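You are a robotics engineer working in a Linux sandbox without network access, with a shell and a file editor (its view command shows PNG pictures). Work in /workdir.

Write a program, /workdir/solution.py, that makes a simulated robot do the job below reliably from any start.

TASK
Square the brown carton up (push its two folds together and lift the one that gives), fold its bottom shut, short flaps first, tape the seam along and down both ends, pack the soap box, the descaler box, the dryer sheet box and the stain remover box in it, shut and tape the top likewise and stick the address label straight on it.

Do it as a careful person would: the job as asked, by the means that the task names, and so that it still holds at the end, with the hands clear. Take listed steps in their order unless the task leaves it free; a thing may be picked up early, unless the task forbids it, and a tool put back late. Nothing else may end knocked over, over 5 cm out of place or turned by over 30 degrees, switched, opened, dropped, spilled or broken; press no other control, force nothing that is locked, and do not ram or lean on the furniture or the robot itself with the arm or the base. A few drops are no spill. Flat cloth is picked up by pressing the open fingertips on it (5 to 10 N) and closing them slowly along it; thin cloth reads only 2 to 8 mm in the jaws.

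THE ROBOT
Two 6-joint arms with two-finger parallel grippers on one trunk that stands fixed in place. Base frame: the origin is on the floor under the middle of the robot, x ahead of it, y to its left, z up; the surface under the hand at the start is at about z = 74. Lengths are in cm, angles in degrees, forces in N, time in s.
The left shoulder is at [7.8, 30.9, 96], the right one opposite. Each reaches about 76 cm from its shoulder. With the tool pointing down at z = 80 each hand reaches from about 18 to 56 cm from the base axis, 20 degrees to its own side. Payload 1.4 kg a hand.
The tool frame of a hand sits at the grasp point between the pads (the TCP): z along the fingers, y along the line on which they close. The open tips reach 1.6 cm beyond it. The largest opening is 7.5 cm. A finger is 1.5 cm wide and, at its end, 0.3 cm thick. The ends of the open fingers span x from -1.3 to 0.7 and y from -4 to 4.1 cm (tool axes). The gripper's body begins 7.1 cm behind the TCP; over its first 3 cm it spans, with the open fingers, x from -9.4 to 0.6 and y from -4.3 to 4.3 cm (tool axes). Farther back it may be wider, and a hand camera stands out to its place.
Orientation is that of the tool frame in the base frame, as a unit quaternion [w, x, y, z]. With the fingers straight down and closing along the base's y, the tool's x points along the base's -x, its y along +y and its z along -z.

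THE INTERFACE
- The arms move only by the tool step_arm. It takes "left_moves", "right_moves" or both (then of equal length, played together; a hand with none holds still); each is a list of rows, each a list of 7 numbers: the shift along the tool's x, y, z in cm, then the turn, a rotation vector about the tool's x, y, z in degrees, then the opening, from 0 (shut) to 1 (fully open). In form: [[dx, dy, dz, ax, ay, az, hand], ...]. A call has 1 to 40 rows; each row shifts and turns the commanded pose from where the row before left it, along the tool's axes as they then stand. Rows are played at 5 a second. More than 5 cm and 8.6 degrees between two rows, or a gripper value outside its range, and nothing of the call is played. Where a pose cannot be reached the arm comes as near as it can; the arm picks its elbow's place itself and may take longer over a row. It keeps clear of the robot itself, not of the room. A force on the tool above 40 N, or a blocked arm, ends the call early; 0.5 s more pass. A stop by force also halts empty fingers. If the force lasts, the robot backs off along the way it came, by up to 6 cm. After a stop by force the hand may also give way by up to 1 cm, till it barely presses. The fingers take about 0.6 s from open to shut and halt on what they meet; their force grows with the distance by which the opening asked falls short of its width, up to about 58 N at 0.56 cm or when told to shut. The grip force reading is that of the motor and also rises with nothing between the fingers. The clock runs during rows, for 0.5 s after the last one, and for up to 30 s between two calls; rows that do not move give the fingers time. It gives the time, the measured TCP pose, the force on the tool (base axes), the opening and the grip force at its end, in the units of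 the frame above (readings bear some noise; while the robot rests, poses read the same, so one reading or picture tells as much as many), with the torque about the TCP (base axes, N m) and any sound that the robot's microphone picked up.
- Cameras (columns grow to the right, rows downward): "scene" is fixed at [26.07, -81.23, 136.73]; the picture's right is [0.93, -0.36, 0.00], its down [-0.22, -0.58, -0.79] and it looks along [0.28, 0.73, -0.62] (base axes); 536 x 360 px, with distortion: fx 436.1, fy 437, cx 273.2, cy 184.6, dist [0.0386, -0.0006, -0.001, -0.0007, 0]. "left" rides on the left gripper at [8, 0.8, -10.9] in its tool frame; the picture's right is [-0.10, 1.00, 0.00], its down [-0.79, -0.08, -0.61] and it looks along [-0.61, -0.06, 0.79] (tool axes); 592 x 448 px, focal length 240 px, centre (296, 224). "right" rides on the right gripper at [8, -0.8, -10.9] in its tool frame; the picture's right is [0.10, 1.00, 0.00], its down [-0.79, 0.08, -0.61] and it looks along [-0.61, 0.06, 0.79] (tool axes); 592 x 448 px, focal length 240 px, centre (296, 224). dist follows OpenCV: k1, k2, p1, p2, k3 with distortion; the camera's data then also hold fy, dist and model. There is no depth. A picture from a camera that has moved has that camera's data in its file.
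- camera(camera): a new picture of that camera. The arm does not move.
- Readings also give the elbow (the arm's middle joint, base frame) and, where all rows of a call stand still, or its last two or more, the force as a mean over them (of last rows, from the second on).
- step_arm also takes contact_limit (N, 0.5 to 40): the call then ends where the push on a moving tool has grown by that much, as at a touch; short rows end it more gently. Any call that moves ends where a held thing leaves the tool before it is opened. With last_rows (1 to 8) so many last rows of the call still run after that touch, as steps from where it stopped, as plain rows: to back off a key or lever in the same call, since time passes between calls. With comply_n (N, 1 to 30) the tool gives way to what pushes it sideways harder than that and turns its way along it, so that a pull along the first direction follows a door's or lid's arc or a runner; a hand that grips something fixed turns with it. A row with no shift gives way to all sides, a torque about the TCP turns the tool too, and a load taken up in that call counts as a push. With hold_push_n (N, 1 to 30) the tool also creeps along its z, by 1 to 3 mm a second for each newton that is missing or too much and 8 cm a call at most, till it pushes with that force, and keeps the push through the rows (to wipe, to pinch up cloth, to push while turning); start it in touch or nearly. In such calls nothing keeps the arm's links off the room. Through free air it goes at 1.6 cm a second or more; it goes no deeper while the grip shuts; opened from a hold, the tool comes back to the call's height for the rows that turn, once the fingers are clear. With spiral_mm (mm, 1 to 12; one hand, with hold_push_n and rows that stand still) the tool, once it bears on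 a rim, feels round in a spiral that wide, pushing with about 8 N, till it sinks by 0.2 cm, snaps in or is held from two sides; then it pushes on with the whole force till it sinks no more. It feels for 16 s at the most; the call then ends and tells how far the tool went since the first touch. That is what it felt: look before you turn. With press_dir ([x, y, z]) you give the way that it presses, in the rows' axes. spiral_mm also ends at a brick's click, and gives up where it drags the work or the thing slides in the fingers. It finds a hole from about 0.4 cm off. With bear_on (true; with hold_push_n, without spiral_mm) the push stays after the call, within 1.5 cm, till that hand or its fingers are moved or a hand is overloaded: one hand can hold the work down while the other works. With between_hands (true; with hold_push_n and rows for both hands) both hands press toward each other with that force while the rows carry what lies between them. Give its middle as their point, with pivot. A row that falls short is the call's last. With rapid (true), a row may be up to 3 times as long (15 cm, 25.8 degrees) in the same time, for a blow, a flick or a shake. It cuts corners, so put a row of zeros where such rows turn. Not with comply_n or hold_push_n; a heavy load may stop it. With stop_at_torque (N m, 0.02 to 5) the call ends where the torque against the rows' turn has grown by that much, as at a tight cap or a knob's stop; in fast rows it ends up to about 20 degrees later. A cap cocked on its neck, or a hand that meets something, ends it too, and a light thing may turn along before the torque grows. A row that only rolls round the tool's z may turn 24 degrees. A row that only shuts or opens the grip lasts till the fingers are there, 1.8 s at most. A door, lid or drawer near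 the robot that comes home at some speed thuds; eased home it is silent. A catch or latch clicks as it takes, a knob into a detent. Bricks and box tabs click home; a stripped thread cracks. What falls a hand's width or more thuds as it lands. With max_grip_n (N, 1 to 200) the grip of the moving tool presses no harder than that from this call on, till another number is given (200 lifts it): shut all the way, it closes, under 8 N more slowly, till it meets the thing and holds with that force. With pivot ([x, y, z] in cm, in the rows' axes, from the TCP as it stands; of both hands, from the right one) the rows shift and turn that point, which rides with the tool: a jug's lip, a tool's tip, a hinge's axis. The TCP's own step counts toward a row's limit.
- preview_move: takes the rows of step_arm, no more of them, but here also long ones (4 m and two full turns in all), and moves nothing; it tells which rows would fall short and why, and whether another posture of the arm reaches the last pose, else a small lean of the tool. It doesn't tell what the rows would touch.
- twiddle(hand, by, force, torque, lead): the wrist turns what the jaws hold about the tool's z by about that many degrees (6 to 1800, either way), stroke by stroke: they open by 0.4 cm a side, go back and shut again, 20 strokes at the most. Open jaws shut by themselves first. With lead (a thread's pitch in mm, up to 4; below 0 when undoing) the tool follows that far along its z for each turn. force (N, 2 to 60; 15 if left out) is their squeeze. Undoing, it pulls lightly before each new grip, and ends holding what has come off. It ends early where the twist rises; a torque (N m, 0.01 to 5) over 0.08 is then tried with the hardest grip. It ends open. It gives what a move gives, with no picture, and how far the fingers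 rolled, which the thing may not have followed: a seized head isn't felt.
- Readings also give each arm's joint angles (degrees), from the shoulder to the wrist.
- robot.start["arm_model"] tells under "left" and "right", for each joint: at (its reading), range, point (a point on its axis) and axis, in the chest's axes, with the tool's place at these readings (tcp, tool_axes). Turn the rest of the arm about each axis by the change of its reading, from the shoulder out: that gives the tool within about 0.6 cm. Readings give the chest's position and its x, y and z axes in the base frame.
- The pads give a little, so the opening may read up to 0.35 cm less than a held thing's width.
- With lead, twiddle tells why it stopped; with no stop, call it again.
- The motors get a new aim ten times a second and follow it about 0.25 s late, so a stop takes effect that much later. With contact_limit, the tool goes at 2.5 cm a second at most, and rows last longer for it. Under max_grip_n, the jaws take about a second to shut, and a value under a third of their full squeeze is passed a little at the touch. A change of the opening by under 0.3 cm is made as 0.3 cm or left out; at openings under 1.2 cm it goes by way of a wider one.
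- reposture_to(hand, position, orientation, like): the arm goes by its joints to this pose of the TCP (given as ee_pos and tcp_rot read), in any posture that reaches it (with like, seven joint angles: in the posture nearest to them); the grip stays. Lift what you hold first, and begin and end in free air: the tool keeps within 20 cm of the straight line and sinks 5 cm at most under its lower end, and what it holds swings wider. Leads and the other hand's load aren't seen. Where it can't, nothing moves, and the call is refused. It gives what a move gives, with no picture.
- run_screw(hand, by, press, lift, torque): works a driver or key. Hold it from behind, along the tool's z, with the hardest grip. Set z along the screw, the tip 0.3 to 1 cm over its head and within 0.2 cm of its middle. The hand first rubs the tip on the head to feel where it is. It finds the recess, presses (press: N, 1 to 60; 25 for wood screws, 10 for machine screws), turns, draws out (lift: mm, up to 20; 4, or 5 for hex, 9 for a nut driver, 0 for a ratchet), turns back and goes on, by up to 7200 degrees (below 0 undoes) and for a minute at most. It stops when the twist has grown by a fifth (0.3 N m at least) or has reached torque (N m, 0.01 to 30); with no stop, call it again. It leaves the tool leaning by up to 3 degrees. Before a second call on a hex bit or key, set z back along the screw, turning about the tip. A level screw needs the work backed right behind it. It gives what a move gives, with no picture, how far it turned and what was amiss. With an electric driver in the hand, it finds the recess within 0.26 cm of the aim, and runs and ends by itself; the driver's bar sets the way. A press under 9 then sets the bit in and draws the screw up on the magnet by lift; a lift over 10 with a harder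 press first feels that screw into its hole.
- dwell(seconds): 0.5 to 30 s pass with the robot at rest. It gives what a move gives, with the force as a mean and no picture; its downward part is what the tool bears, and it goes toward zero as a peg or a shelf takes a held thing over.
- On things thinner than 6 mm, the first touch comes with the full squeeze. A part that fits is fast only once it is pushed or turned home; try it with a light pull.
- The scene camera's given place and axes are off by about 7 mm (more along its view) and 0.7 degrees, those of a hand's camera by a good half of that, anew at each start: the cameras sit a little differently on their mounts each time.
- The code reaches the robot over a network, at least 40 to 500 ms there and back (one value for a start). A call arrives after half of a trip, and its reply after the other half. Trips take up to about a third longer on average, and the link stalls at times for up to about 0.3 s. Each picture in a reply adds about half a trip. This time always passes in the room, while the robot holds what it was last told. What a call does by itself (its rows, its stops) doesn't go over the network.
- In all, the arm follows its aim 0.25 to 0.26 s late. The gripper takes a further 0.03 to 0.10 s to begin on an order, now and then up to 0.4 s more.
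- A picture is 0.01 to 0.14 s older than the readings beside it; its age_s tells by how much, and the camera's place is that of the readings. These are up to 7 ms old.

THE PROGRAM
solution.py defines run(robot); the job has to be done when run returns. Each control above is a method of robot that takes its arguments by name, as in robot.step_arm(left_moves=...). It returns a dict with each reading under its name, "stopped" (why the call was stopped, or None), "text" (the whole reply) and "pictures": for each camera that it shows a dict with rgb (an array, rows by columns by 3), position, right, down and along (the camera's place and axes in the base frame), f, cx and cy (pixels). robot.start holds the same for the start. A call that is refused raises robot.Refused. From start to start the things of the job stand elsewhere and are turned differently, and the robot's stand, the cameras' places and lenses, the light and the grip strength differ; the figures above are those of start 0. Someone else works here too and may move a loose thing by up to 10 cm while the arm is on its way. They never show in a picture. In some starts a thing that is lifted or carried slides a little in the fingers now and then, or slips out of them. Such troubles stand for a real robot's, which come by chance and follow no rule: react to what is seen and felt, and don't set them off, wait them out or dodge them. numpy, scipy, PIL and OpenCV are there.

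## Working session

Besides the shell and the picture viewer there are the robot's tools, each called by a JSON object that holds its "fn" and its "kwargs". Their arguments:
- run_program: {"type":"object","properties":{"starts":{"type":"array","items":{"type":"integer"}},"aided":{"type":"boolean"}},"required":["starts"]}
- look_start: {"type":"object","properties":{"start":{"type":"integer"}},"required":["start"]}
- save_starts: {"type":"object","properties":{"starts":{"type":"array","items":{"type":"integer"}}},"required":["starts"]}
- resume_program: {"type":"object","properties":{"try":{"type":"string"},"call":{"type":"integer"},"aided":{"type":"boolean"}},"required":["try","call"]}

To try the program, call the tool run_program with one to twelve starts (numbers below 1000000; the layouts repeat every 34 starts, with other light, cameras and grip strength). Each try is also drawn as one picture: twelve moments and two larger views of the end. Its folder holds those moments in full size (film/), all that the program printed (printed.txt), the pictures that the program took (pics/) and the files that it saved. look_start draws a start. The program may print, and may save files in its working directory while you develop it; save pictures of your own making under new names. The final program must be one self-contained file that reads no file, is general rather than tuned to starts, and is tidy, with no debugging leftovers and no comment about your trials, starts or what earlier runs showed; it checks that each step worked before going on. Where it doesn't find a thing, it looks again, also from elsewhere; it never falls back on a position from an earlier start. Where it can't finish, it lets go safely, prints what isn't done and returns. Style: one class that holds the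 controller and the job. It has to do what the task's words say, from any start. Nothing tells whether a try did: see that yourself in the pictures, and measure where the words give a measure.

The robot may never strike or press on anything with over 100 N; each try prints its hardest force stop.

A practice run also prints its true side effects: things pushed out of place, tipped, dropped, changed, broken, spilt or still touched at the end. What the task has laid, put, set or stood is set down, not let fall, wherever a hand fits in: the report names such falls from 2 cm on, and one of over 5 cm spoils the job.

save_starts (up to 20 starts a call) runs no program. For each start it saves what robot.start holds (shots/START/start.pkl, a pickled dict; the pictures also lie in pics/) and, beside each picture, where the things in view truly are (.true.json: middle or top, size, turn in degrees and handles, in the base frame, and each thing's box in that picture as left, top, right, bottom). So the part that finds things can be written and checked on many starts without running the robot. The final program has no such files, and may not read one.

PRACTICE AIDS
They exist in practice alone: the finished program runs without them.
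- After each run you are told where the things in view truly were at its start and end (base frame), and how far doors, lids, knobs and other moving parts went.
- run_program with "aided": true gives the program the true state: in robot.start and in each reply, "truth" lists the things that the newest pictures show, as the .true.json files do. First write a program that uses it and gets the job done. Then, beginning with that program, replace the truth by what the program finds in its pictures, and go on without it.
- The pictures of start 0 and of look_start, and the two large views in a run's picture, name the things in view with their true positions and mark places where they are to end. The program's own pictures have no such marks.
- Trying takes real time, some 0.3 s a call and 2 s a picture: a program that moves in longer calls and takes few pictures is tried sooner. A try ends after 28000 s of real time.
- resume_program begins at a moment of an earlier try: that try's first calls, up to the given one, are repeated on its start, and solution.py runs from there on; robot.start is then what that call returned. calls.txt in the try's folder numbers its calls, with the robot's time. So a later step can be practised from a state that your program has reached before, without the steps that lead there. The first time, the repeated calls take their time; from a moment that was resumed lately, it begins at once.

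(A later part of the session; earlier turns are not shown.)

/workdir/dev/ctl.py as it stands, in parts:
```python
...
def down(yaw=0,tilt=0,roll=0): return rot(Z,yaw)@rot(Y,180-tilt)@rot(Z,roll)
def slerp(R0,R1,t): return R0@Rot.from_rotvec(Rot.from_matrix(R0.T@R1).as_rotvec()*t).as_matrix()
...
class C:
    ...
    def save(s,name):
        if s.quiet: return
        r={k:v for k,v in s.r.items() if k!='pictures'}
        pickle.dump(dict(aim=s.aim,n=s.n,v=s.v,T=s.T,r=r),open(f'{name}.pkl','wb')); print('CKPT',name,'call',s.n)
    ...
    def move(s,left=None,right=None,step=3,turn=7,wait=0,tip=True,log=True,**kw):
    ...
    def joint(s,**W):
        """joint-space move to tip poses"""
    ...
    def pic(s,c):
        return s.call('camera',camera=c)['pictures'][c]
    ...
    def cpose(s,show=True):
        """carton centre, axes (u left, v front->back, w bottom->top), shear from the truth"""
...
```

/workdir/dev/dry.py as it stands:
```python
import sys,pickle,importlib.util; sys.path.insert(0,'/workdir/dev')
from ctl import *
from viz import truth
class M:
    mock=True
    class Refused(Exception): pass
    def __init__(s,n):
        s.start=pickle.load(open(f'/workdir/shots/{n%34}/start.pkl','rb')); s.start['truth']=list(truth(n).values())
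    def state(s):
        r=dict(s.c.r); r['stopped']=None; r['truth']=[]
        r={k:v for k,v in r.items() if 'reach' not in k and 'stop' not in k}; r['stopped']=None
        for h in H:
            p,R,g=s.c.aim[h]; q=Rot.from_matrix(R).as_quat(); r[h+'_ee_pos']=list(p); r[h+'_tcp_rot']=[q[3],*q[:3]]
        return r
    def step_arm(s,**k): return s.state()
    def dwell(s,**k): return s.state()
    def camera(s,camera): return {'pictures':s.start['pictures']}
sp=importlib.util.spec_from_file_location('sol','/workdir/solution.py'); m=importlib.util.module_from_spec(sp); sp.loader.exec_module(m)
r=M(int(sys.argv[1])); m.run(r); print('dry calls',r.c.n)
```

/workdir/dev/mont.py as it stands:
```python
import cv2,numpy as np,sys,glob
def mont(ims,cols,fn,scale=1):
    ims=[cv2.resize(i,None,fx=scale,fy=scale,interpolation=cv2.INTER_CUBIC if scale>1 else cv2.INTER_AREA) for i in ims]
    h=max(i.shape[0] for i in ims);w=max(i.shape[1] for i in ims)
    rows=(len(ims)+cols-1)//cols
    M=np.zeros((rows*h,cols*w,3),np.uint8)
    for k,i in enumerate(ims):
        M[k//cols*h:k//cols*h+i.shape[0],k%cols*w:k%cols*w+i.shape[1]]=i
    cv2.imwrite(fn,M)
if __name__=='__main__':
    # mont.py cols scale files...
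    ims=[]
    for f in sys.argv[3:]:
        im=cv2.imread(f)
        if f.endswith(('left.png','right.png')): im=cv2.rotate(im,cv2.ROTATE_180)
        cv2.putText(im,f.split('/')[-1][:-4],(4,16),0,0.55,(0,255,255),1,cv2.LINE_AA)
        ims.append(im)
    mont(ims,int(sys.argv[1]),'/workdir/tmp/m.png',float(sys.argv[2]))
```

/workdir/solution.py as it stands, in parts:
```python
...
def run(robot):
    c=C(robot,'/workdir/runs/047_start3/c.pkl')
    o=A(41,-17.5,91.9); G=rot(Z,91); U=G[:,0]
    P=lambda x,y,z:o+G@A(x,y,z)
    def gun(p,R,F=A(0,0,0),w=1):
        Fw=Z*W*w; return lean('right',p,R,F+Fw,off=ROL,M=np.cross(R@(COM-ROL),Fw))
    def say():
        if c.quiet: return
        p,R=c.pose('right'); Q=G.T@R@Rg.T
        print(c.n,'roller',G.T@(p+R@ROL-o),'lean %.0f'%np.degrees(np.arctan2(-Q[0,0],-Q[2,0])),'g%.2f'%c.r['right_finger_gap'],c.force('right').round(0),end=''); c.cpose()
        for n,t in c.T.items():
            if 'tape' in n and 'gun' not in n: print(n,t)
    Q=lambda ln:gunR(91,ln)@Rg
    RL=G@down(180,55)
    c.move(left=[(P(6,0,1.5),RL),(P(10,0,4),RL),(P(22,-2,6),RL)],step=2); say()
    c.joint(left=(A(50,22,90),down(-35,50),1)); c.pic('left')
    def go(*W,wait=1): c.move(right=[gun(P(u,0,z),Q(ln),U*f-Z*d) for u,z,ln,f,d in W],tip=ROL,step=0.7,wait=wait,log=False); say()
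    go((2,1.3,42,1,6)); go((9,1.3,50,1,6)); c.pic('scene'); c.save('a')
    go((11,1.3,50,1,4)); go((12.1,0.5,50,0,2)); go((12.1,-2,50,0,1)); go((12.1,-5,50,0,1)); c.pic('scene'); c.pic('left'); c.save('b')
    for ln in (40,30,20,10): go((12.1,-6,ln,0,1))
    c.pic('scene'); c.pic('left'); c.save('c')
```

View /workdir/tmp/m.png

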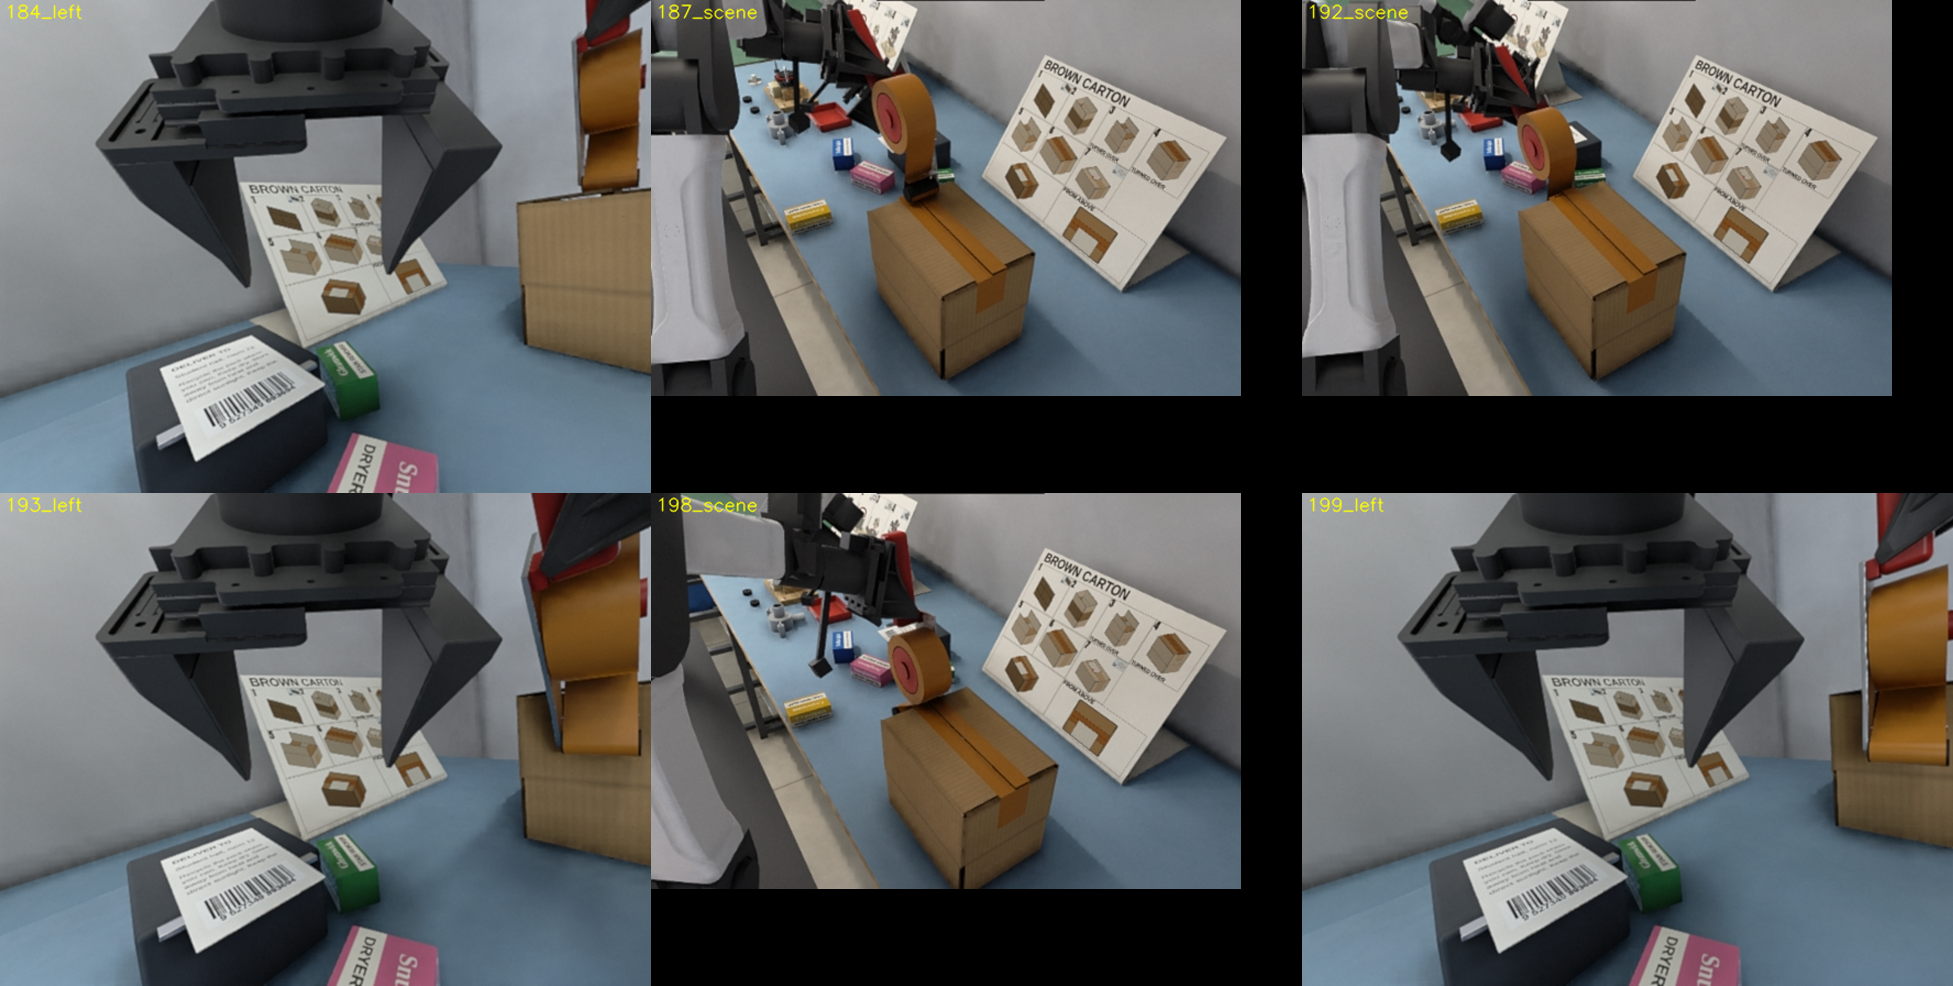

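```bash
cd /workdir
cp solution.py dev/exp_tape2.py
python - <<'E'
s=open('solution.py').read()
s=s.replace("047_start3/c.pkl","048_start3/c.pkl")
s=s[:s.index("    RL=G@down(180,55)")]+'''    def go(*W,wait=1): c.move(right=[gun(P(u,0,z),Q(ln),U*f-Z*d) for u,z,ln,f,d in W],tip=ROL,step=0.7,wait=wait,log=False); say()
    c.joint(left=(A(56,8,88),down(-75,55),1)); c.pic('left')
    go((13.5,-6,10,0,0)); go((15,-6,10,0,0)); c.pic('left'); c.pic('scene'); go((18,-4,20,0,0)); c.pic('left'); c.pic('scene')
'''
open('solution.py','w').write(s)
E
python dev/dry.py 3 | grep -v heard
```

```text
dry calls 167
```

{"fn": "resume_program", "kwargs": {"try": "048_start3", "call": 158, "aided": true}}

```text
start 3: the program ran to its end; ended at 302 s after 9 calls; force stops 0; side effects: parcel gun is still touched; picture: runs/049_start3/film.png
truly, at the start (base frame, cm): brown carton middle [42.4, -1.5, 74.2], turned -90.0 degrees; soap box middle [29.6, 16.2, 75.6], turned 169.0 degrees; brown carton inside top [37.9, -1.5, 81.8], turned -90.0 degrees; descaler box middle [44.7, 35.2, 76.1], turned 68.0 degrees; dryer sheet box middle [46.5, 22.9, 75.8], turned 116.0 degrees; stain remover box middle [57.9, 13.4, 75.8], turned -13.0 degrees; address label middle [56.9, 25.5, 81.5], turned -90.0 degrees; brown carton back bottom flap middle [33.5, -16.5, 75.1], turned to 0.0 degrees (shut 90.0, open 0.0); brown carton front bottom flap middle [33.5, -1.5, 74.2], turned to 0.0 degrees (shut 90.0, open 0.0); brown carton left bottom flap middle [33.9, 1.5, 74.8], turned to 0.0 degrees (shut 90.0, open 0.0); brown carton right bottom flap middle [33.9, -19.5, 74.4], turned to -0.0 degrees (shut 90.0, open 0.0); brown carton back wall middle [42.4, -16.5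, 75.1], turned to 178.0 degrees (shut 90.0, open 0.0); brown carton left wall middle [42.4, 1.5, 74.8], turned to 2.0 degrees (shut 90.0, open 0.0); brown carton right wall middle [42.4, -19.5, 74.4], turned to 2.0 degrees (shut 90.0, open 0.0); brown carton back top flap middle [51.3, -16.5, 75.1], turned to 0.0 degrees (shut 90.0, open 0.0); brown carton front top flap middle [51.3, -1.5, 74.2], turned to 0.0 degrees (shut 90.0, open 0.0)
truly, at the end (base frame, cm): brown carton middle [33.2, -22.1, 86.6], turned -89.0 degrees; soap box middle [29.4, 17.0, 75.6], turned 176.0 degrees; brown carton inside top [40.8, -22.0, 91.1], turned -89.0 degrees; descaler box middle [44.7, 35.2, 76.1], turned 68.0 degrees; dryer sheet box middle [46.5, 22.9, 75.8], turned 116.0 degrees; stain remover box middle [58.2, 14.2, 75.8], turned -23.0 degrees; address label middle [56.9, 25.5, 81.5], turned -90.0 degrees; red tape gun middle [41.0, 0.7, 102.8], turned -87.0 degrees; label feeder middle [59.5, 25.5, 77.7], turned -90.0 degrees; brown carton left wall middle [40.6, -11.2, 86.6], turned to 90.2 degrees (shut 90.0, open 0.0); brown carton left top flap middle [40.6, -11.3, 78.2], turned to 1.3 degrees (shut 90.0, open 0.0); brown carton back bottom flap middle [44.7, -21.8, 91.9], turned to 87.5 degrees (shut 90.0, open 0.0); carton leaflet middle [78.8, -9.0, 87.3], turned -90.0 degrees; brown carton front bottom flap middle [37.0, -22.1, 91.7], turned to 90.3 degrees (shut 90.0, open 0.0); brown carton back wall middle [48.5, -21.7, 86.6], turned to 89.8 degrees (shut 90.0, open 0.0); brown carton back top flap middle [48.5, -21.7, 77.8], turned to 0.9 degrees (shut 90.0, open 0.0)
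truly, parts that move: brown carton back bottom flap turns from 90 (shut) to 0 (open) degrees: 0 at the start, 0 to 87.5 on the way, 87.5 at the end; brown carton front bottom flap turns from 90 (shut) to 0 (open) degrees: 0 at the start, 0 to 90.3 on the way, 90.3 at the end; brown carton left bottom flap turns from 90 (shut) to 0 (open) degrees: 0 at the start, 0 to 90 on the way, 90 at the end; brown carton right bottom flap turns from 90 (shut) to 0 (open) degrees: -0 at the start, -0 to 90 on the way, 89.9 at the end; brown carton back wall turns from 90 (shut) to 0 (open) degrees: 178 at the start, 89.8 to 178 on the way, 89.8 at the end; brown carton left wall turns from 90 (shut) to 0 (open) degrees: 2 at the start, 2 to 90.2 on the way, 90.2 at the end; brown carton right wall turns from 90 (shut) to 0 (open) degrees: 2 at the start, 2 to 90.2 on the way, 90.2 at the end; brown carton back top flap turns from 90 (shut) to 0 (open) degrees: 0 at the start, 0 to 0.9 on the way, 0.9 at the end
#159 L tip[56.   8.4 87.9] e[ 0.   0.4 -0.1] 0d F[-3. -0.  0.] g7.48
   {'heard': 'snap'}
161 roller [13.9 -0.3 -5.9] lean 9 g2.18 [ 0. -0. -4.]  C[ 40.9 -21.9  86.6] y91 uz0 w-90 sh0 bB:88 fB:90 rB:90
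162 roller [15.4 -0.3 -5.7] lean 9 g2.18 [ 0. -0. -4.]  C[ 40.9 -21.9  86.6] y91 uz0 w-90 sh0 bB:88 fB:90 rB:90
165 roller [18.3 -0.1 -3.8] lean 19 g2.18 [-1. -2. -5.]  C[ 40.9 -21.9  86.6] y92 uz0 w-90 sh-0 bB:88 fB:90
```

```bash
cd /workdir; python dev/mont.py 3 1.1 $(ls runs/049_start3/pics/*.png | tail -5)
```

```text
(no output)
```

View /workdir/tmp/m.png

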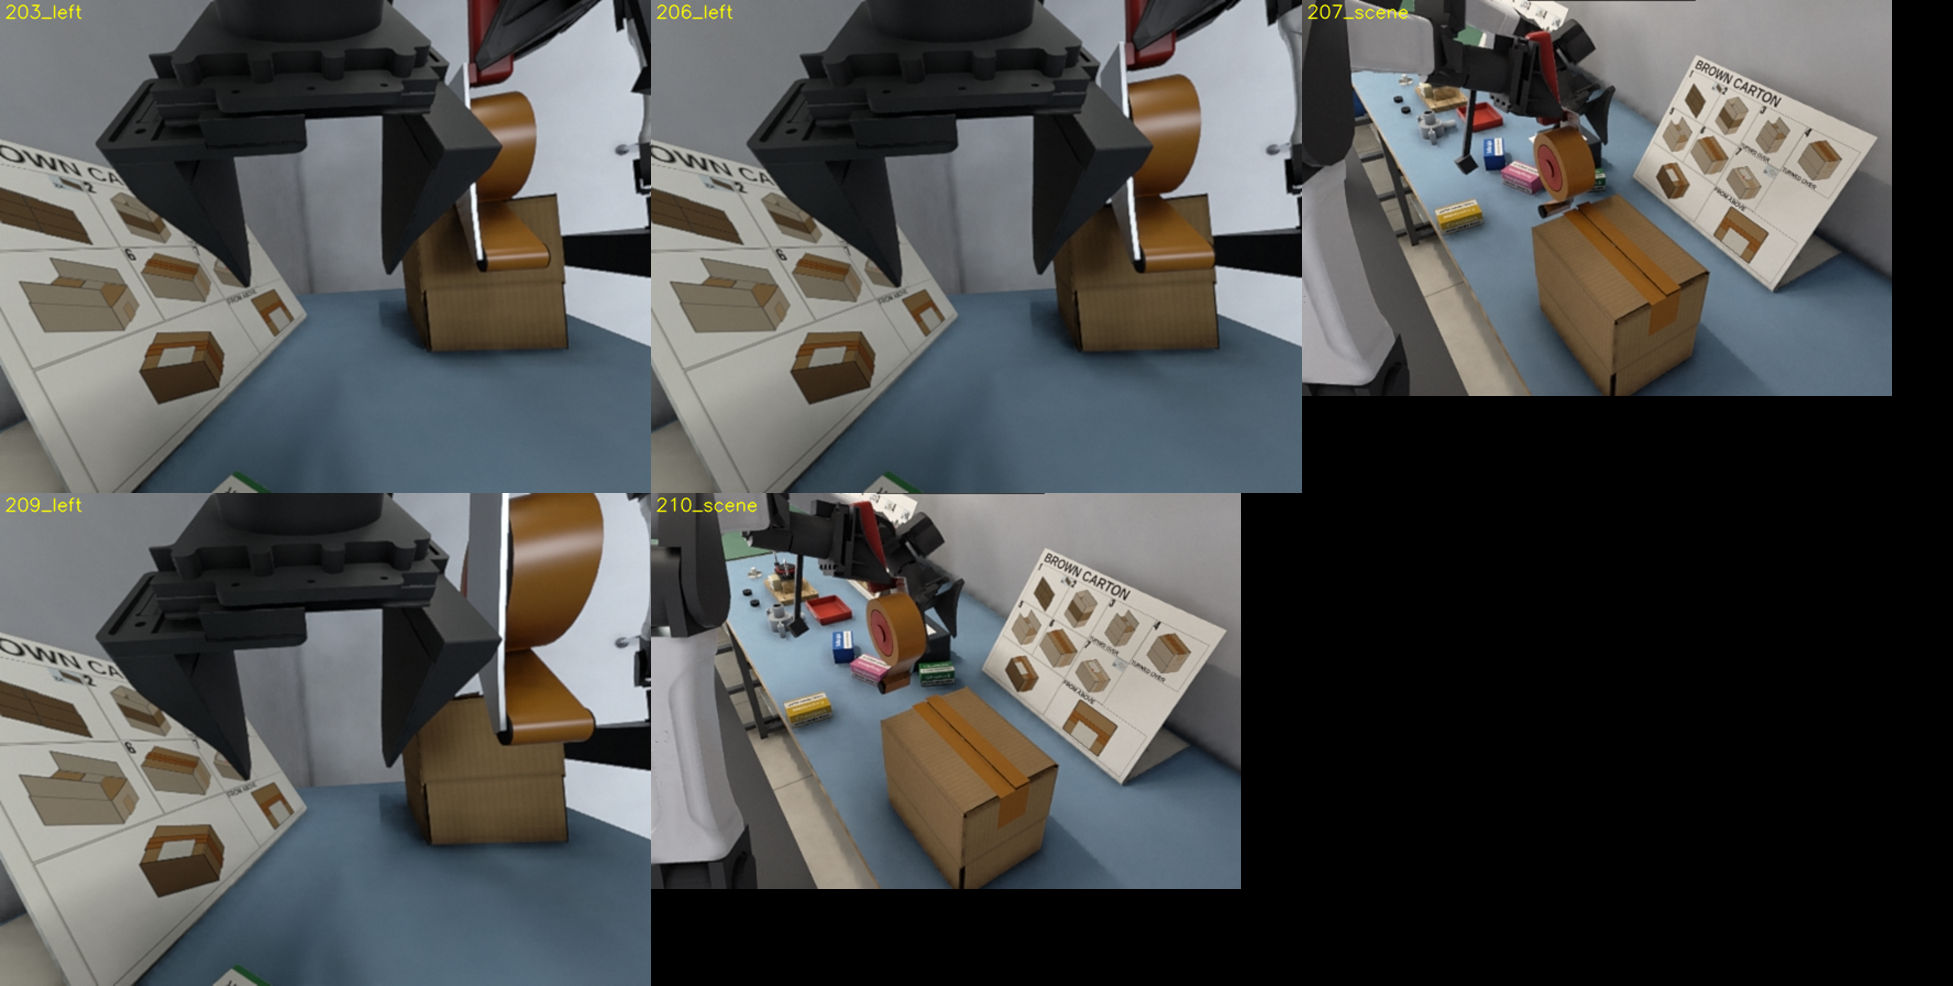

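```bash
cd /workdir
python - <<'E'
s=open('solution.py').read()
s=s[:s.index("    c.joint(left=(A(56,8,88)")]+'''    go((13.5,-6,10,0,0)); go((18,-4,15,0,0))
    c.move(right=[gun(P(18,0,5),Q(25)),gun(P(-22,0,5),Q(15))],tip=ROL)
    og=A(41.2,-48.3,76.9); F=rot(Z,40); r0=og+F@A(23.5,-3.3,0)
    c.move(right=[gun(A(49,-42,92),slerp(F@Rg,Q(10),0.5)),gun(r0+Z*14,F@Rg),gun(r0+Z*2,F@Rg)],tip=ROL,step=2.5,turn=6)
    c.move(right=[gun(r0+Z*0.5,F@Rg),gun(r0,F@Rg,w=0)],tip=ROL,step=0.5,wait=2); c.gun(); c.move(right=(None,None,0.8),wait=2)
    c.move(right=(og+F@A(3,0,9),F@Rg)); c.pic('right'); c.gun()
    c.joint(left=(A(46,3,86),down(-100,50),1)); c.pic('left'); c.pic('scene')
    c.joint(left=(A(34,-4,88),down(-50,40),1)); c.pic('left'); c.cpose(); c.save('a'); print([ (n,t) for n,t in c.T.items() if 'flap' not in n and 'wall' not in n and 'box' not in n])
'''
open('solution.py','w').write(s)
E
python dev/dry.py 3 | grep -v heard | cut -c1-200
```

```text
[('brown carton', {'name': 'brown carton', 'centre': [33.2, -22.1, 86.6], 'size': [21.0, 10.1, 0.4], 'yaw': -89.0, 'tilt': 90, 'foot_top_z': [81.6, 91.7], 'n': 158}), ('brown carton inside', {'name': 
dry calls 171
```

{"fn": "resume_program", "kwargs": {"try": "048_start3", "call": 158, "aided": true}}

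```text
start 3: the program ran to its end; ended at 323 s after 13 calls; force stops 0; side effects: none; picture: runs/050_start3/film.png
truly, at the start (base frame, cm): brown carton middle [42.4, -1.5, 74.2], turned -90.0 degrees; soap box middle [29.6, 16.2, 75.6], turned 169.0 degrees; brown carton inside top [37.9, -1.5, 81.8], turned -90.0 degrees; descaler box middle [44.7, 35.2, 76.1], turned 68.0 degrees; dryer sheet box middle [46.5, 22.9, 75.8], turned 116.0 degrees; stain remover box middle [57.9, 13.4, 75.8], turned -13.0 degrees; address label middle [56.9, 25.5, 81.5], turned -90.0 degrees; brown carton back bottom flap middle [33.5, -16.5, 75.1], turned to 0.0 degrees (shut 90.0, open 0.0); brown carton front bottom flap middle [33.5, -1.5, 74.2], turned to 0.0 degrees (shut 90.0, open 0.0); brown carton left bottom flap middle [33.9, 1.5, 74.8], turned to 0.0 degrees (shut 90.0, open 0.0); brown carton right bottom flap middle [33.9, -19.5, 74.4], turned to -0.0 degrees (shut 90.0, open 0.0); brown carton back wall middle [42.4, -16.5, 75.1], turned to 178.0 degrees (shut 90.0, open 0.0); brown carton left wall middle [42.4, 1.5, 74.8], turned to 2.0 degrees (shut 90.0, open 0.0); brown carton right wall middle [42.4, -19.5, 74.4], turned to 2.0 degrees (shut 90.0, open 0.0); brown carton back top flap middle [51.3, -16.5, 75.1], turned to 0.0 degrees (shut 90.0, open 0.0); brown carton front top flap middle [51.3, -1.5, 74.2], turned to 0.0 degrees (shut 90.0, open 0.0)
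truly, at the end (base frame, cm): brown carton middle [33.1, -22.1, 86.6], turned -89.0 degrees; brown carton left wall middle [40.6, -11.2, 86.6], turned to 90.2 degrees (shut 90.0, open 0.0); brown carton right wall middle [41.1, -32.6, 86.6], turned to 90.2 degrees (shut 90.0, open 0.0); red tape gun middle [48.2, -40.8, 76.9], turned 39.0 degrees; brown carton left bottom flap middle [40.7, -15.0, 91.3], turned to 90.0 degrees (shut 90.0, open 0.0); brown carton left top flap middle [40.6, -11.3, 78.2], turned to 1.3 degrees (shut 90.0, open 0.0); brown carton right top flap middle [41.1, -32.6, 78.2], turned to -0.0 degrees (shut 90.0, open 0.0); brown carton right bottom flap middle [41.0, -28.8, 91.3], turned to 90.0 degrees (shut 90.0, open 0.0); brown carton front bottom flap middle [37.0, -22.0, 91.7], turned to 90.3 degrees (shut 90.0, open 0.0); brown carton front top flap middle [33.2, -22.1, 77.8], turned to 1.4 degrees (shut 90.0, open 0.0); brown carton back bottom flap middle [44.7, -21.8, 91.9], turned to 87.5 degrees (shut 90.0, open 0.0); brown carton back wall middle [48.5, -21.7, 86.6], turned to 89.8 degrees (shut 90.0, open 0.0); brown carton back top flap middle [48.5, -21.7, 77.8], turned to 0.9 degrees (shut 90.0, open 0.0)
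truly, parts that move: brown carton back bottom flap turns from 90 (shut) to 0 (open) degrees: 0 at the start, 0 to 87.5 on the way, 87.5 at the end; brown carton front bottom flap turns from 90 (shut) to 0 (open) degrees: 0 at the start, 0 to 90.3 on the way, 90.3 at the end; brown carton left bottom flap turns from 90 (shut) to 0 (open) degrees: 0 at the start, 0 to 90 on the way, 90 at the end; brown carton right bottom flap turns from 90 (shut) to 0 (open) degrees: -0 at the start, -0 to 90 on the way, 90 at the end; brown carton back wall turns from 90 (shut) to 0 (open) degrees: 178 at the start, 89.8 to 178 on the way, 89.8 at the end; brown carton left wall turns from 90 (shut) to 0 (open) degrees: 2 at the start, 2 to 90.2 on the way, 90.2 at the end; brown carton right wall turns from 90 (shut) to 0 (open) degrees: 2 at the start, 2 to 90.2 on the way, 90.2 at the end; brown carton back top flap turns from 90 (shut) to 0 (open) degrees: 0 at the start, 0 to 0.9 on the way, 0.9 at the end
   {'heard': 'snap'}
159 roller [13.8 -0.1 -5.9] lean 9 g2.18 [ 0.  1. -3.]  C[ 40.9 -21.9  86.6] y91 uz0 w-90 sh0 bB:88 fB:90 rB:90
160 roller [18.3 -0.2 -4. ] lean 14 g2.18 [-2. -0. -5.]  C[ 40.8 -21.9  86.6] y91 uz0 w-90 sh0 bB:88 fB:90 rB:90
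#161 R tip[ 43.7 -37.9 115.2] e[-0.3  0.4 -4. ] 8d F[ 1.  0. -4.] g2.18
#162 R tip[ 45.7 -44.8  77.1] e[-1.3 -0.2 -1.8] 5d F[ 0. -1. -3.] g2.18
#163 R tip[ 45.9 -44.9  75.2] e[ 0.5 -0.2  0.3] 1d F[-1.  1.  1.] g2.18
   gun 0 {'centre': [48.2, -40.8, 77.0], 'yaw': 39.0, 'tilt': 1, 'handles': [[42.0, -48.0, 77.1]], 'foot_top_z': [73.9, 80.1]}
#164 R tip[ 45.9 -45.   75.2] e[ 0.5 -0.2  0.3] 1d F[ 0. -0. -0.] g5.99
#165 R tip[ 43.6 -46.   85.2] e[ 0.1  0.3 -0.7] 1d F[ 2. -1. -1.] g5.99
   gun 0 {'centre': [48.2, -40.8, 76.9], 'yaw': 39.0, 'tilt': 0, 'handles': [[42.0, -48.0, 76.9]], 'foot_top_z': [74.0, 79.8]}
#167 L tip[46.1  3.4 86. ] e[0.1 0.4 0. ] 1d F[-4.  0.  1.] g7.48
#170 L tip[34.2 -3.8 87.9] e[ 0.2  0.2 -0.1] 0d F[ 1. -1.  0.] g7.48
  C[ 40.8 -21.9  86.6] y91 uz-0 w-90 sh0 bB:88 fB:90 lB:90 rB:90
CKPT a call 171
[('brown carton', {'name': 'brown carton', 'centre': [33.1, -22.1, 86.6], 'size': [21.0, 10.1, 0.4], 'yaw': -89.0, 'tilt': 90, 'foot_top_z': [81.6, 91.7], 'n': 171}), ('brown carton inside', {'name': 'brown carton inside', 'top': [40.8, -22.0, 91.1], 'size': [19.8, 13.8], 'yaw': -89.0, 'n': 168}), ('address label', {'name': 'address label', 'centre': [56.9, 25.5, 81.5], 'size': [7.6, 11.4, 0.0], 'yaw': -90.0, 'tilt': 0, 'foot_top_z': [81.4, 81.6], 'n': 168}), ('red tape gun', {'name': 'red tape gun', 'centre': [48.2, -40.8, 76.9], 'size': [30.7, 12.5, 5.8], 'yaw': 39.0, 'tilt': 0, 'foot_top_z': [74.0, 79.8], 'handles': [[42.0, -48.0, 76.9]], 'n': 171}), ('label feeder', {'name': 'label feeder', 'centre': [59.5, 25.5, 77.7], 'size': [12.0, 11.8, 7.5], 'yaw': -90.0, 'tilt': 0, 'foot_top_z': [74.0, 81.5], 'n': 166}), ('carton leaflet', {'name': 'carton leaflet', 'centre': [78.8, -9.0, 87.3], 'size': [42.0, 19.3, 26.5], 'yaw': -90.0, 'tilt': 0, 'foot_top_z': [74.0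, 100.5], 'n': 169}), ('scrap tray', {'name': 'scrap tray', 'centre': [49.4, 57.0, 75.2], 'size': [12.0, 9.0, 2.5], 'yaw': -90.0, 'tilt': 0, 'foot_top_z': [74.0, 76.5], 'n': 160})]
```

```bash
cd /workdir; python dev/mont.py 2 1.5 $(ls runs/050_start3/pics/*.png | tail -4)
```

```text
(no output)
```

View /workdir/tmp/m.png

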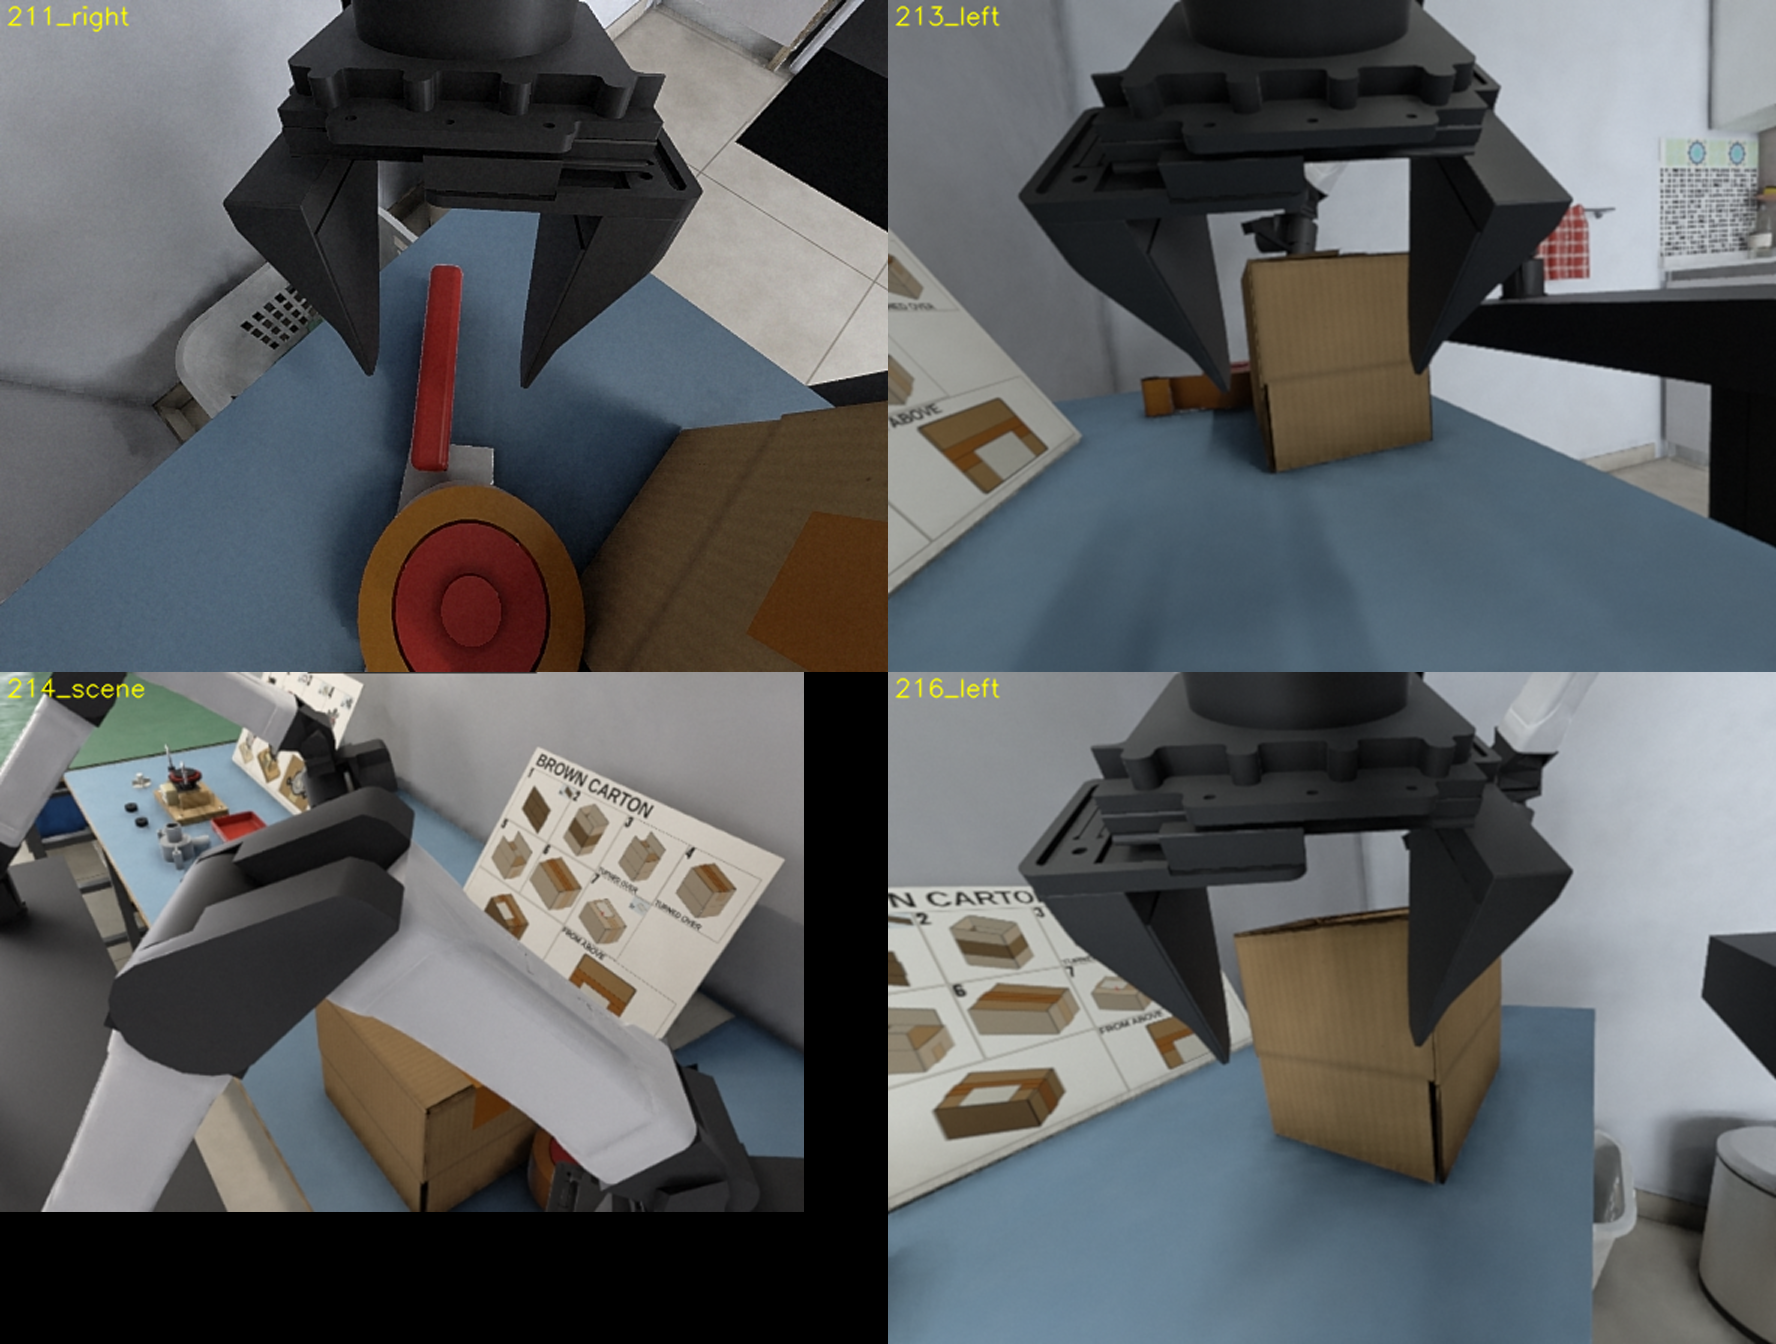

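```bash
cd /workdir; python - <<'E'
import cv2,numpy as np
def cr(f,x0,y0,x1,y1,w=600):
    im=cv2.imread(f)[y0:y1,x0:x1]; im=(255*(im/255.)**0.75).astype(np.uint8); return cv2.resize(im,(w,w*3//4),interpolation=cv2.INTER_CUBIC)
a=[cr('runs/048_start3/pics/192_scene.png',190,120,310,210),cr('runs/048_start3/pics/198_scene.png',190,140,310,230),cr('runs/049_start3/pics/207_scene.png',190,140,310,230),
cr('runs/049_start3/pics/210_scene.png',190,140,310,230),cr('runs/050_start3/pics/213_left.png',230,130,350,220),cr('runs/050_start3/pics/216_left.png',230,120,370,225)]
cv2.imwrite('tmp/m.png',np.vstack([np.hstack(a[:3]),np.hstack(a[3:])]))
E
```

```text
(no output)
```

View /workdir/tmp/m.png

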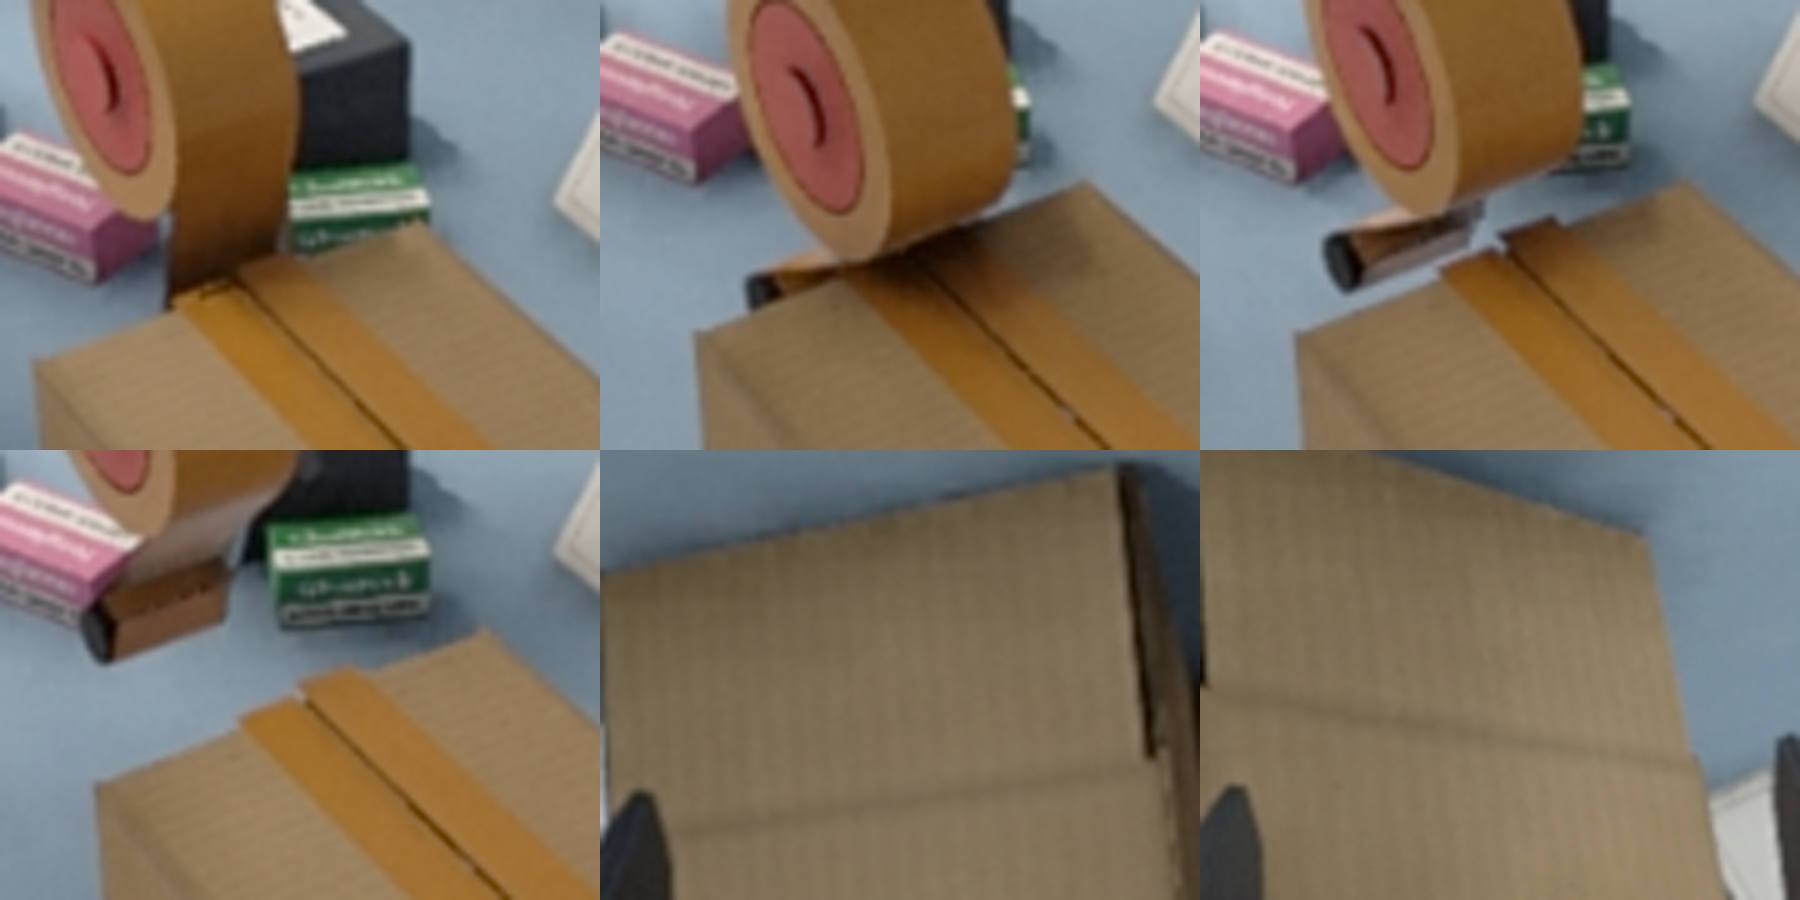

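```bash
cd /workdir
cp solution.py dev/exp_tape3.py
python - <<'E'
s=open('solution.py').read()
s=s.replace("048_start3/c.pkl","048_start3/a.pkl")
s=s[:s.index("    go((13.5,-6,10")]+'''    c.joint(left=(A(56,12,88),down(-85,55),1))
    for w in((10.2,1.3,52,0,3),(11,1.0,54,0,2),(11.6,0.3,55,0,1),(11.5,-1,55,0,0),(11.2,-2.5,55,0,0),(10.9,-4,55,0,0),(10.6,-5.5,55,0,0)): go(w)
    c.pic('left'); c.save('a')
    for w in((13,-5.5,55,0,0),(15,-5.5,55,0,0),(17,-5.5,55,0,0),(17,-1,55,0,0),(15,5,45,0,0)): go(w)
    c.pic('left'); c.pic('scene')
'''
open('solution.py','w').write(s)
E
python dev/dry.py 3 | grep -v heard | cut -c1-200
```

```text
  !! 159 right margin -10.6 [67.7 65.5 14.4 68.9 81.   0.1]
  !! 160 right margin -7.9 [65.2 52.6 17.1 70.  75.6  1.3]
dry calls 162
```

```bash
cd /workdir; sed -i 's/((13,-5.5,55,0,0),(15,-5.5,55,0,0),(17,-5.5,55,0,0),(17,-1,55,0,0),(15,5,45,0,0))/((13,-5.5,52,0,0),(15,-5.5,48,0,0),(17,-5.5,45,0,0),(17,-1,40,0,0),(14,5,35,0,0))/' solution.py; python dev/dry.py 3 | grep -v heard | cut -c1-200
```

```text
dry calls 162
```

{"fn": "resume_program", "kwargs": {"try": "048_start3", "call": 146, "aided": true}}

```text
start 3: the program ran to its end; ended at 299 s after 16 calls; force stops 0; side effects: parcel gun is still touched; picture: runs/051_start3/film.png
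truly, at the start (base frame, cm): brown carton middle [42.4, -1.5, 74.2], turned -90.0 degrees; soap box middle [29.6, 16.2, 75.6], turned 169.0 degrees; brown carton inside top [37.9, -1.5, 81.8], turned -90.0 degrees; descaler box middle [44.7, 35.2, 76.1], turned 68.0 degrees; dryer sheet box middle [46.5, 22.9, 75.8], turned 116.0 degrees; stain remover box middle [57.9, 13.4, 75.8], turned -13.0 degrees; address label middle [56.9, 25.5, 81.5], turned -90.0 degrees; brown carton back bottom flap middle [33.5, -16.5, 75.1], turned to 0.0 degrees (shut 90.0, open 0.0); brown carton front bottom flap middle [33.5, -1.5, 74.2], turned to 0.0 degrees (shut 90.0, open 0.0); brown carton left bottom flap middle [33.9, 1.5, 74.8], turned to 0.0 degrees (shut 90.0, open 0.0); brown carton right bottom flap middle [33.9, -19.5, 74.4], turned to -0.0 degrees (shut 90.0, open 0.0); brown carton back wall middle [42.4, -16.5, 75.1], turned to 178.0 degrees (shut 90.0, open 0.0); brown carton left wall middle [42.4, 1.5, 74.8], turned to 2.0 degrees (shut 90.0, open 0.0); brown carton right wall middle [42.4, -19.5, 74.4], turned to 2.0 degrees (shut 90.0, open 0.0); brown carton back top flap middle [51.3, -16.5, 75.1], turned to 0.0 degrees (shut 90.0, open 0.0); brown carton front top flap middle [51.3, -1.5, 74.2], turned to 0.0 degrees (shut 90.0, open 0.0)
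truly, at the end (base frame, cm): brown carton middle [33.0, -17.6, 86.6], turned -89.0 degrees; soap box middle [29.4, 17.0, 75.6], turned 176.0 degrees; brown carton inside top [40.7, -17.5, 91.1], turned -89.0 degrees; descaler box middle [44.7, 35.2, 76.1], turned 68.0 degrees; dryer sheet box middle [46.5, 22.9, 75.8], turned 116.0 degrees; stain remover box middle [58.2, 14.2, 75.8], turned -23.0 degrees; address label middle [56.9, 25.5, 81.5], turned -90.0 degrees; red tape gun middle [40.6, 1.5, 109.8], turned -86.0 degrees; label feeder middle [59.5, 25.5, 77.7], turned -90.0 degrees; brown carton left wall middle [40.6, -6.8, 86.6], turned to 90.2 degrees (shut 90.0, open 0.0); brown carton left top flap middle [40.6, -6.9, 78.2], turned to 1.3 degrees (shut 90.0, open 0.0); brown carton back bottom flap middle [44.6, -17.4, 91.9], turned to 87.5 degrees (shut 90.0, open 0.0); brown carton front bottom flap middle [36.8, -17.6, 91.7], turned to 90.2 degrees (shut 90.0, open 0.0); brown carton back wall middle [48.4, -17.3, 86.6], turned to 89.8 degrees (shut 90.0, open 0.0); carton leaflet middle [78.8, -9.0, 87.3], turned -90.0 degrees; brown carton back top flap middle [48.3, -17.3, 77.8], turned to 0.9 degrees (shut 90.0, open 0.0)
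truly, parts that move: brown carton back bottom flap turns from 90 (shut) to 0 (open) degrees: 0 at the start, 0 to 87.5 on the way, 87.5 at the end; brown carton front bottom flap turns from 90 (shut) to 0 (open) degrees: 0 at the start, 0 to 90.3 on the way, 90.2 at the end; brown carton left bottom flap turns from 90 (shut) to 0 (open) degrees: 0 at the start, 0 to 90 on the way, 89.9 at the end; brown carton right bottom flap turns from 90 (shut) to 0 (open) degrees: -0 at the start, -0 to 90 on the way, 89.9 at the end; brown carton back wall turns from 90 (shut) to 0 (open) degrees: 178 at the start, 89.8 to 178 on the way, 89.8 at the end; brown carton left wall turns from 90 (shut) to 0 (open) degrees: 2 at the start, 2 to 90.2 on the way, 90.2 at the end; brown carton right wall turns from 90 (shut) to 0 (open) degrees: 2 at the start, 2 to 90.2 on the way, 90.2 at the end; brown carton back top flap turns from 90 (shut) to 0 (open) degrees: 0 at the start, 0 to 0.9 on the way, 0.9 at the end
 by 0.9 cm and 2.0 degrees)'}
  STOP None
150 roller [ 9.5 -0.3  1.6] lean 50 g2.18 [ 0. -2.  1.]  C[ 40.7 -17.5  86.6] y91 uz0 w-90 sh0 bB:88 fB:90 lB:90 rB:90
   {'right hand out of reach, approached as far as the arm can': 'row 1 (row 1: the arm would meet the other arm; short by 1.3 cm and 4.0 degrees)'}
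  STOP None
151 roller [ 9.5 -0.3  1.6] lean 50 g2.18 [ 1. -1.  0.]  C[ 40.7 -17.5  86.6] y91 uz0 w-90 sh0 bB:88 fB:90 lB:90 rB:90
   {'right hand out of reach, approached as far as the arm can': 'row 1 (row 1: the arm would meet the other arm; short by 1.8 cm and 4.0 degrees)'}
  STOP None
152 roller [ 9.5 -0.3  1.6] lean 50 g2.18 [ 0. -2.  1.]  C[ 40.7 -17.5  86.6] y91 uz0 w-90 sh0 bB:88 fB:90 lB:90 rB:90
   {'right hand out of reach, approached as far as the arm can': 'row 1 (row 1: the arm would meet the other arm; short by 1.1 cm and 2.0 degrees)'}
  STOP None
153 roller [ 9.5 -0.3  1.6] lean 50 g2.18 [ 1. -1.  1.]  C[ 40.7 -17.5  86.6] y91 uz0 w-90 sh0 bB:88 fB:90 lB:90 rB:90
   {'right hand out of reach, approached as far as the arm can': 'row 1 (row 1: the arm would meet the other arm; short by 0.9 cm and 1.0 degrees)'}
  STOP None
154 roller [ 9.5 -0.3  1.6] lean 50 g2.18 [ 1. -1.  1.]  C[ 40.7 -17.5  86.6] y91 uz0 w-90 sh0 bB:88 fB:90 lB:90 rB:90
CKPT a call 155
   {'right hand out of reach, approached as far as the arm can': 'row 1 (row 1: the arm would meet the other arm; short by 0.9 cm and 1.0 degrees)'}
  STOP None
156 roller [ 9.5 -0.3  1.6] lean 50 g2.18 [-1. -1.  2.]  C[ 40.7 -17.5  86.6] y91 uz0 w-90 sh0 bB:88 fB:90 rB:90
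   {'right hand out of reach, approached as far as the arm can': 'row 1 (row 1: the arm would meet the other arm; short by 0.7 cm and 0.0 degrees)'}
  STOP None
157 roller [ 9.5 -0.3  1.6] lean 50 g2.18 [ 1. -1.  1.]  C[ 40.7 -17.5  86.6] y91 uz0 w-90 sh0 bB:88 fB:90 rB:90
   {'right hand out of reach, approached as far as the arm can': 'row 1 (row 1: the arm would meet the other arm; short by 0.6 cm and 0.0 degrees)'}
  STOP None
158 roller [ 9.5 -0.3  1.6] lean 50 g2.18 [ 0. -1. -0.]  C[ 40.7 -17.5  86.6] y91 uz0 w-90 sh0 bB:88 fB:90 rB:90
   {'right hand out of reach, approached as far as the arm can': 'row 1 (row 1: the arm would meet the other arm; short by 0.5 cm and 1.0 degrees)'}
  STOP None
159 roller [ 9.5 -0.3  1.6] lean 50 g2.18 [-0. -2.  1.]  C[ 40.7 -17.5  86.6] y91 uz0 w-90 sh0 bB:88 fB:90 rB:90
160 roller [15.8  0.   3.5] lean 31 g2.18 [ 0.  0. -5.]  C[ 40.7 -17.4  86.6] y91 uz0 w-90 sh0 bB:88 fB:90
```

```bash
cd /workdir; python dev/mont.py 3 1.1 $(ls runs/051_start3/pics/*.png | tail -3)
```

```text
(no output)
```

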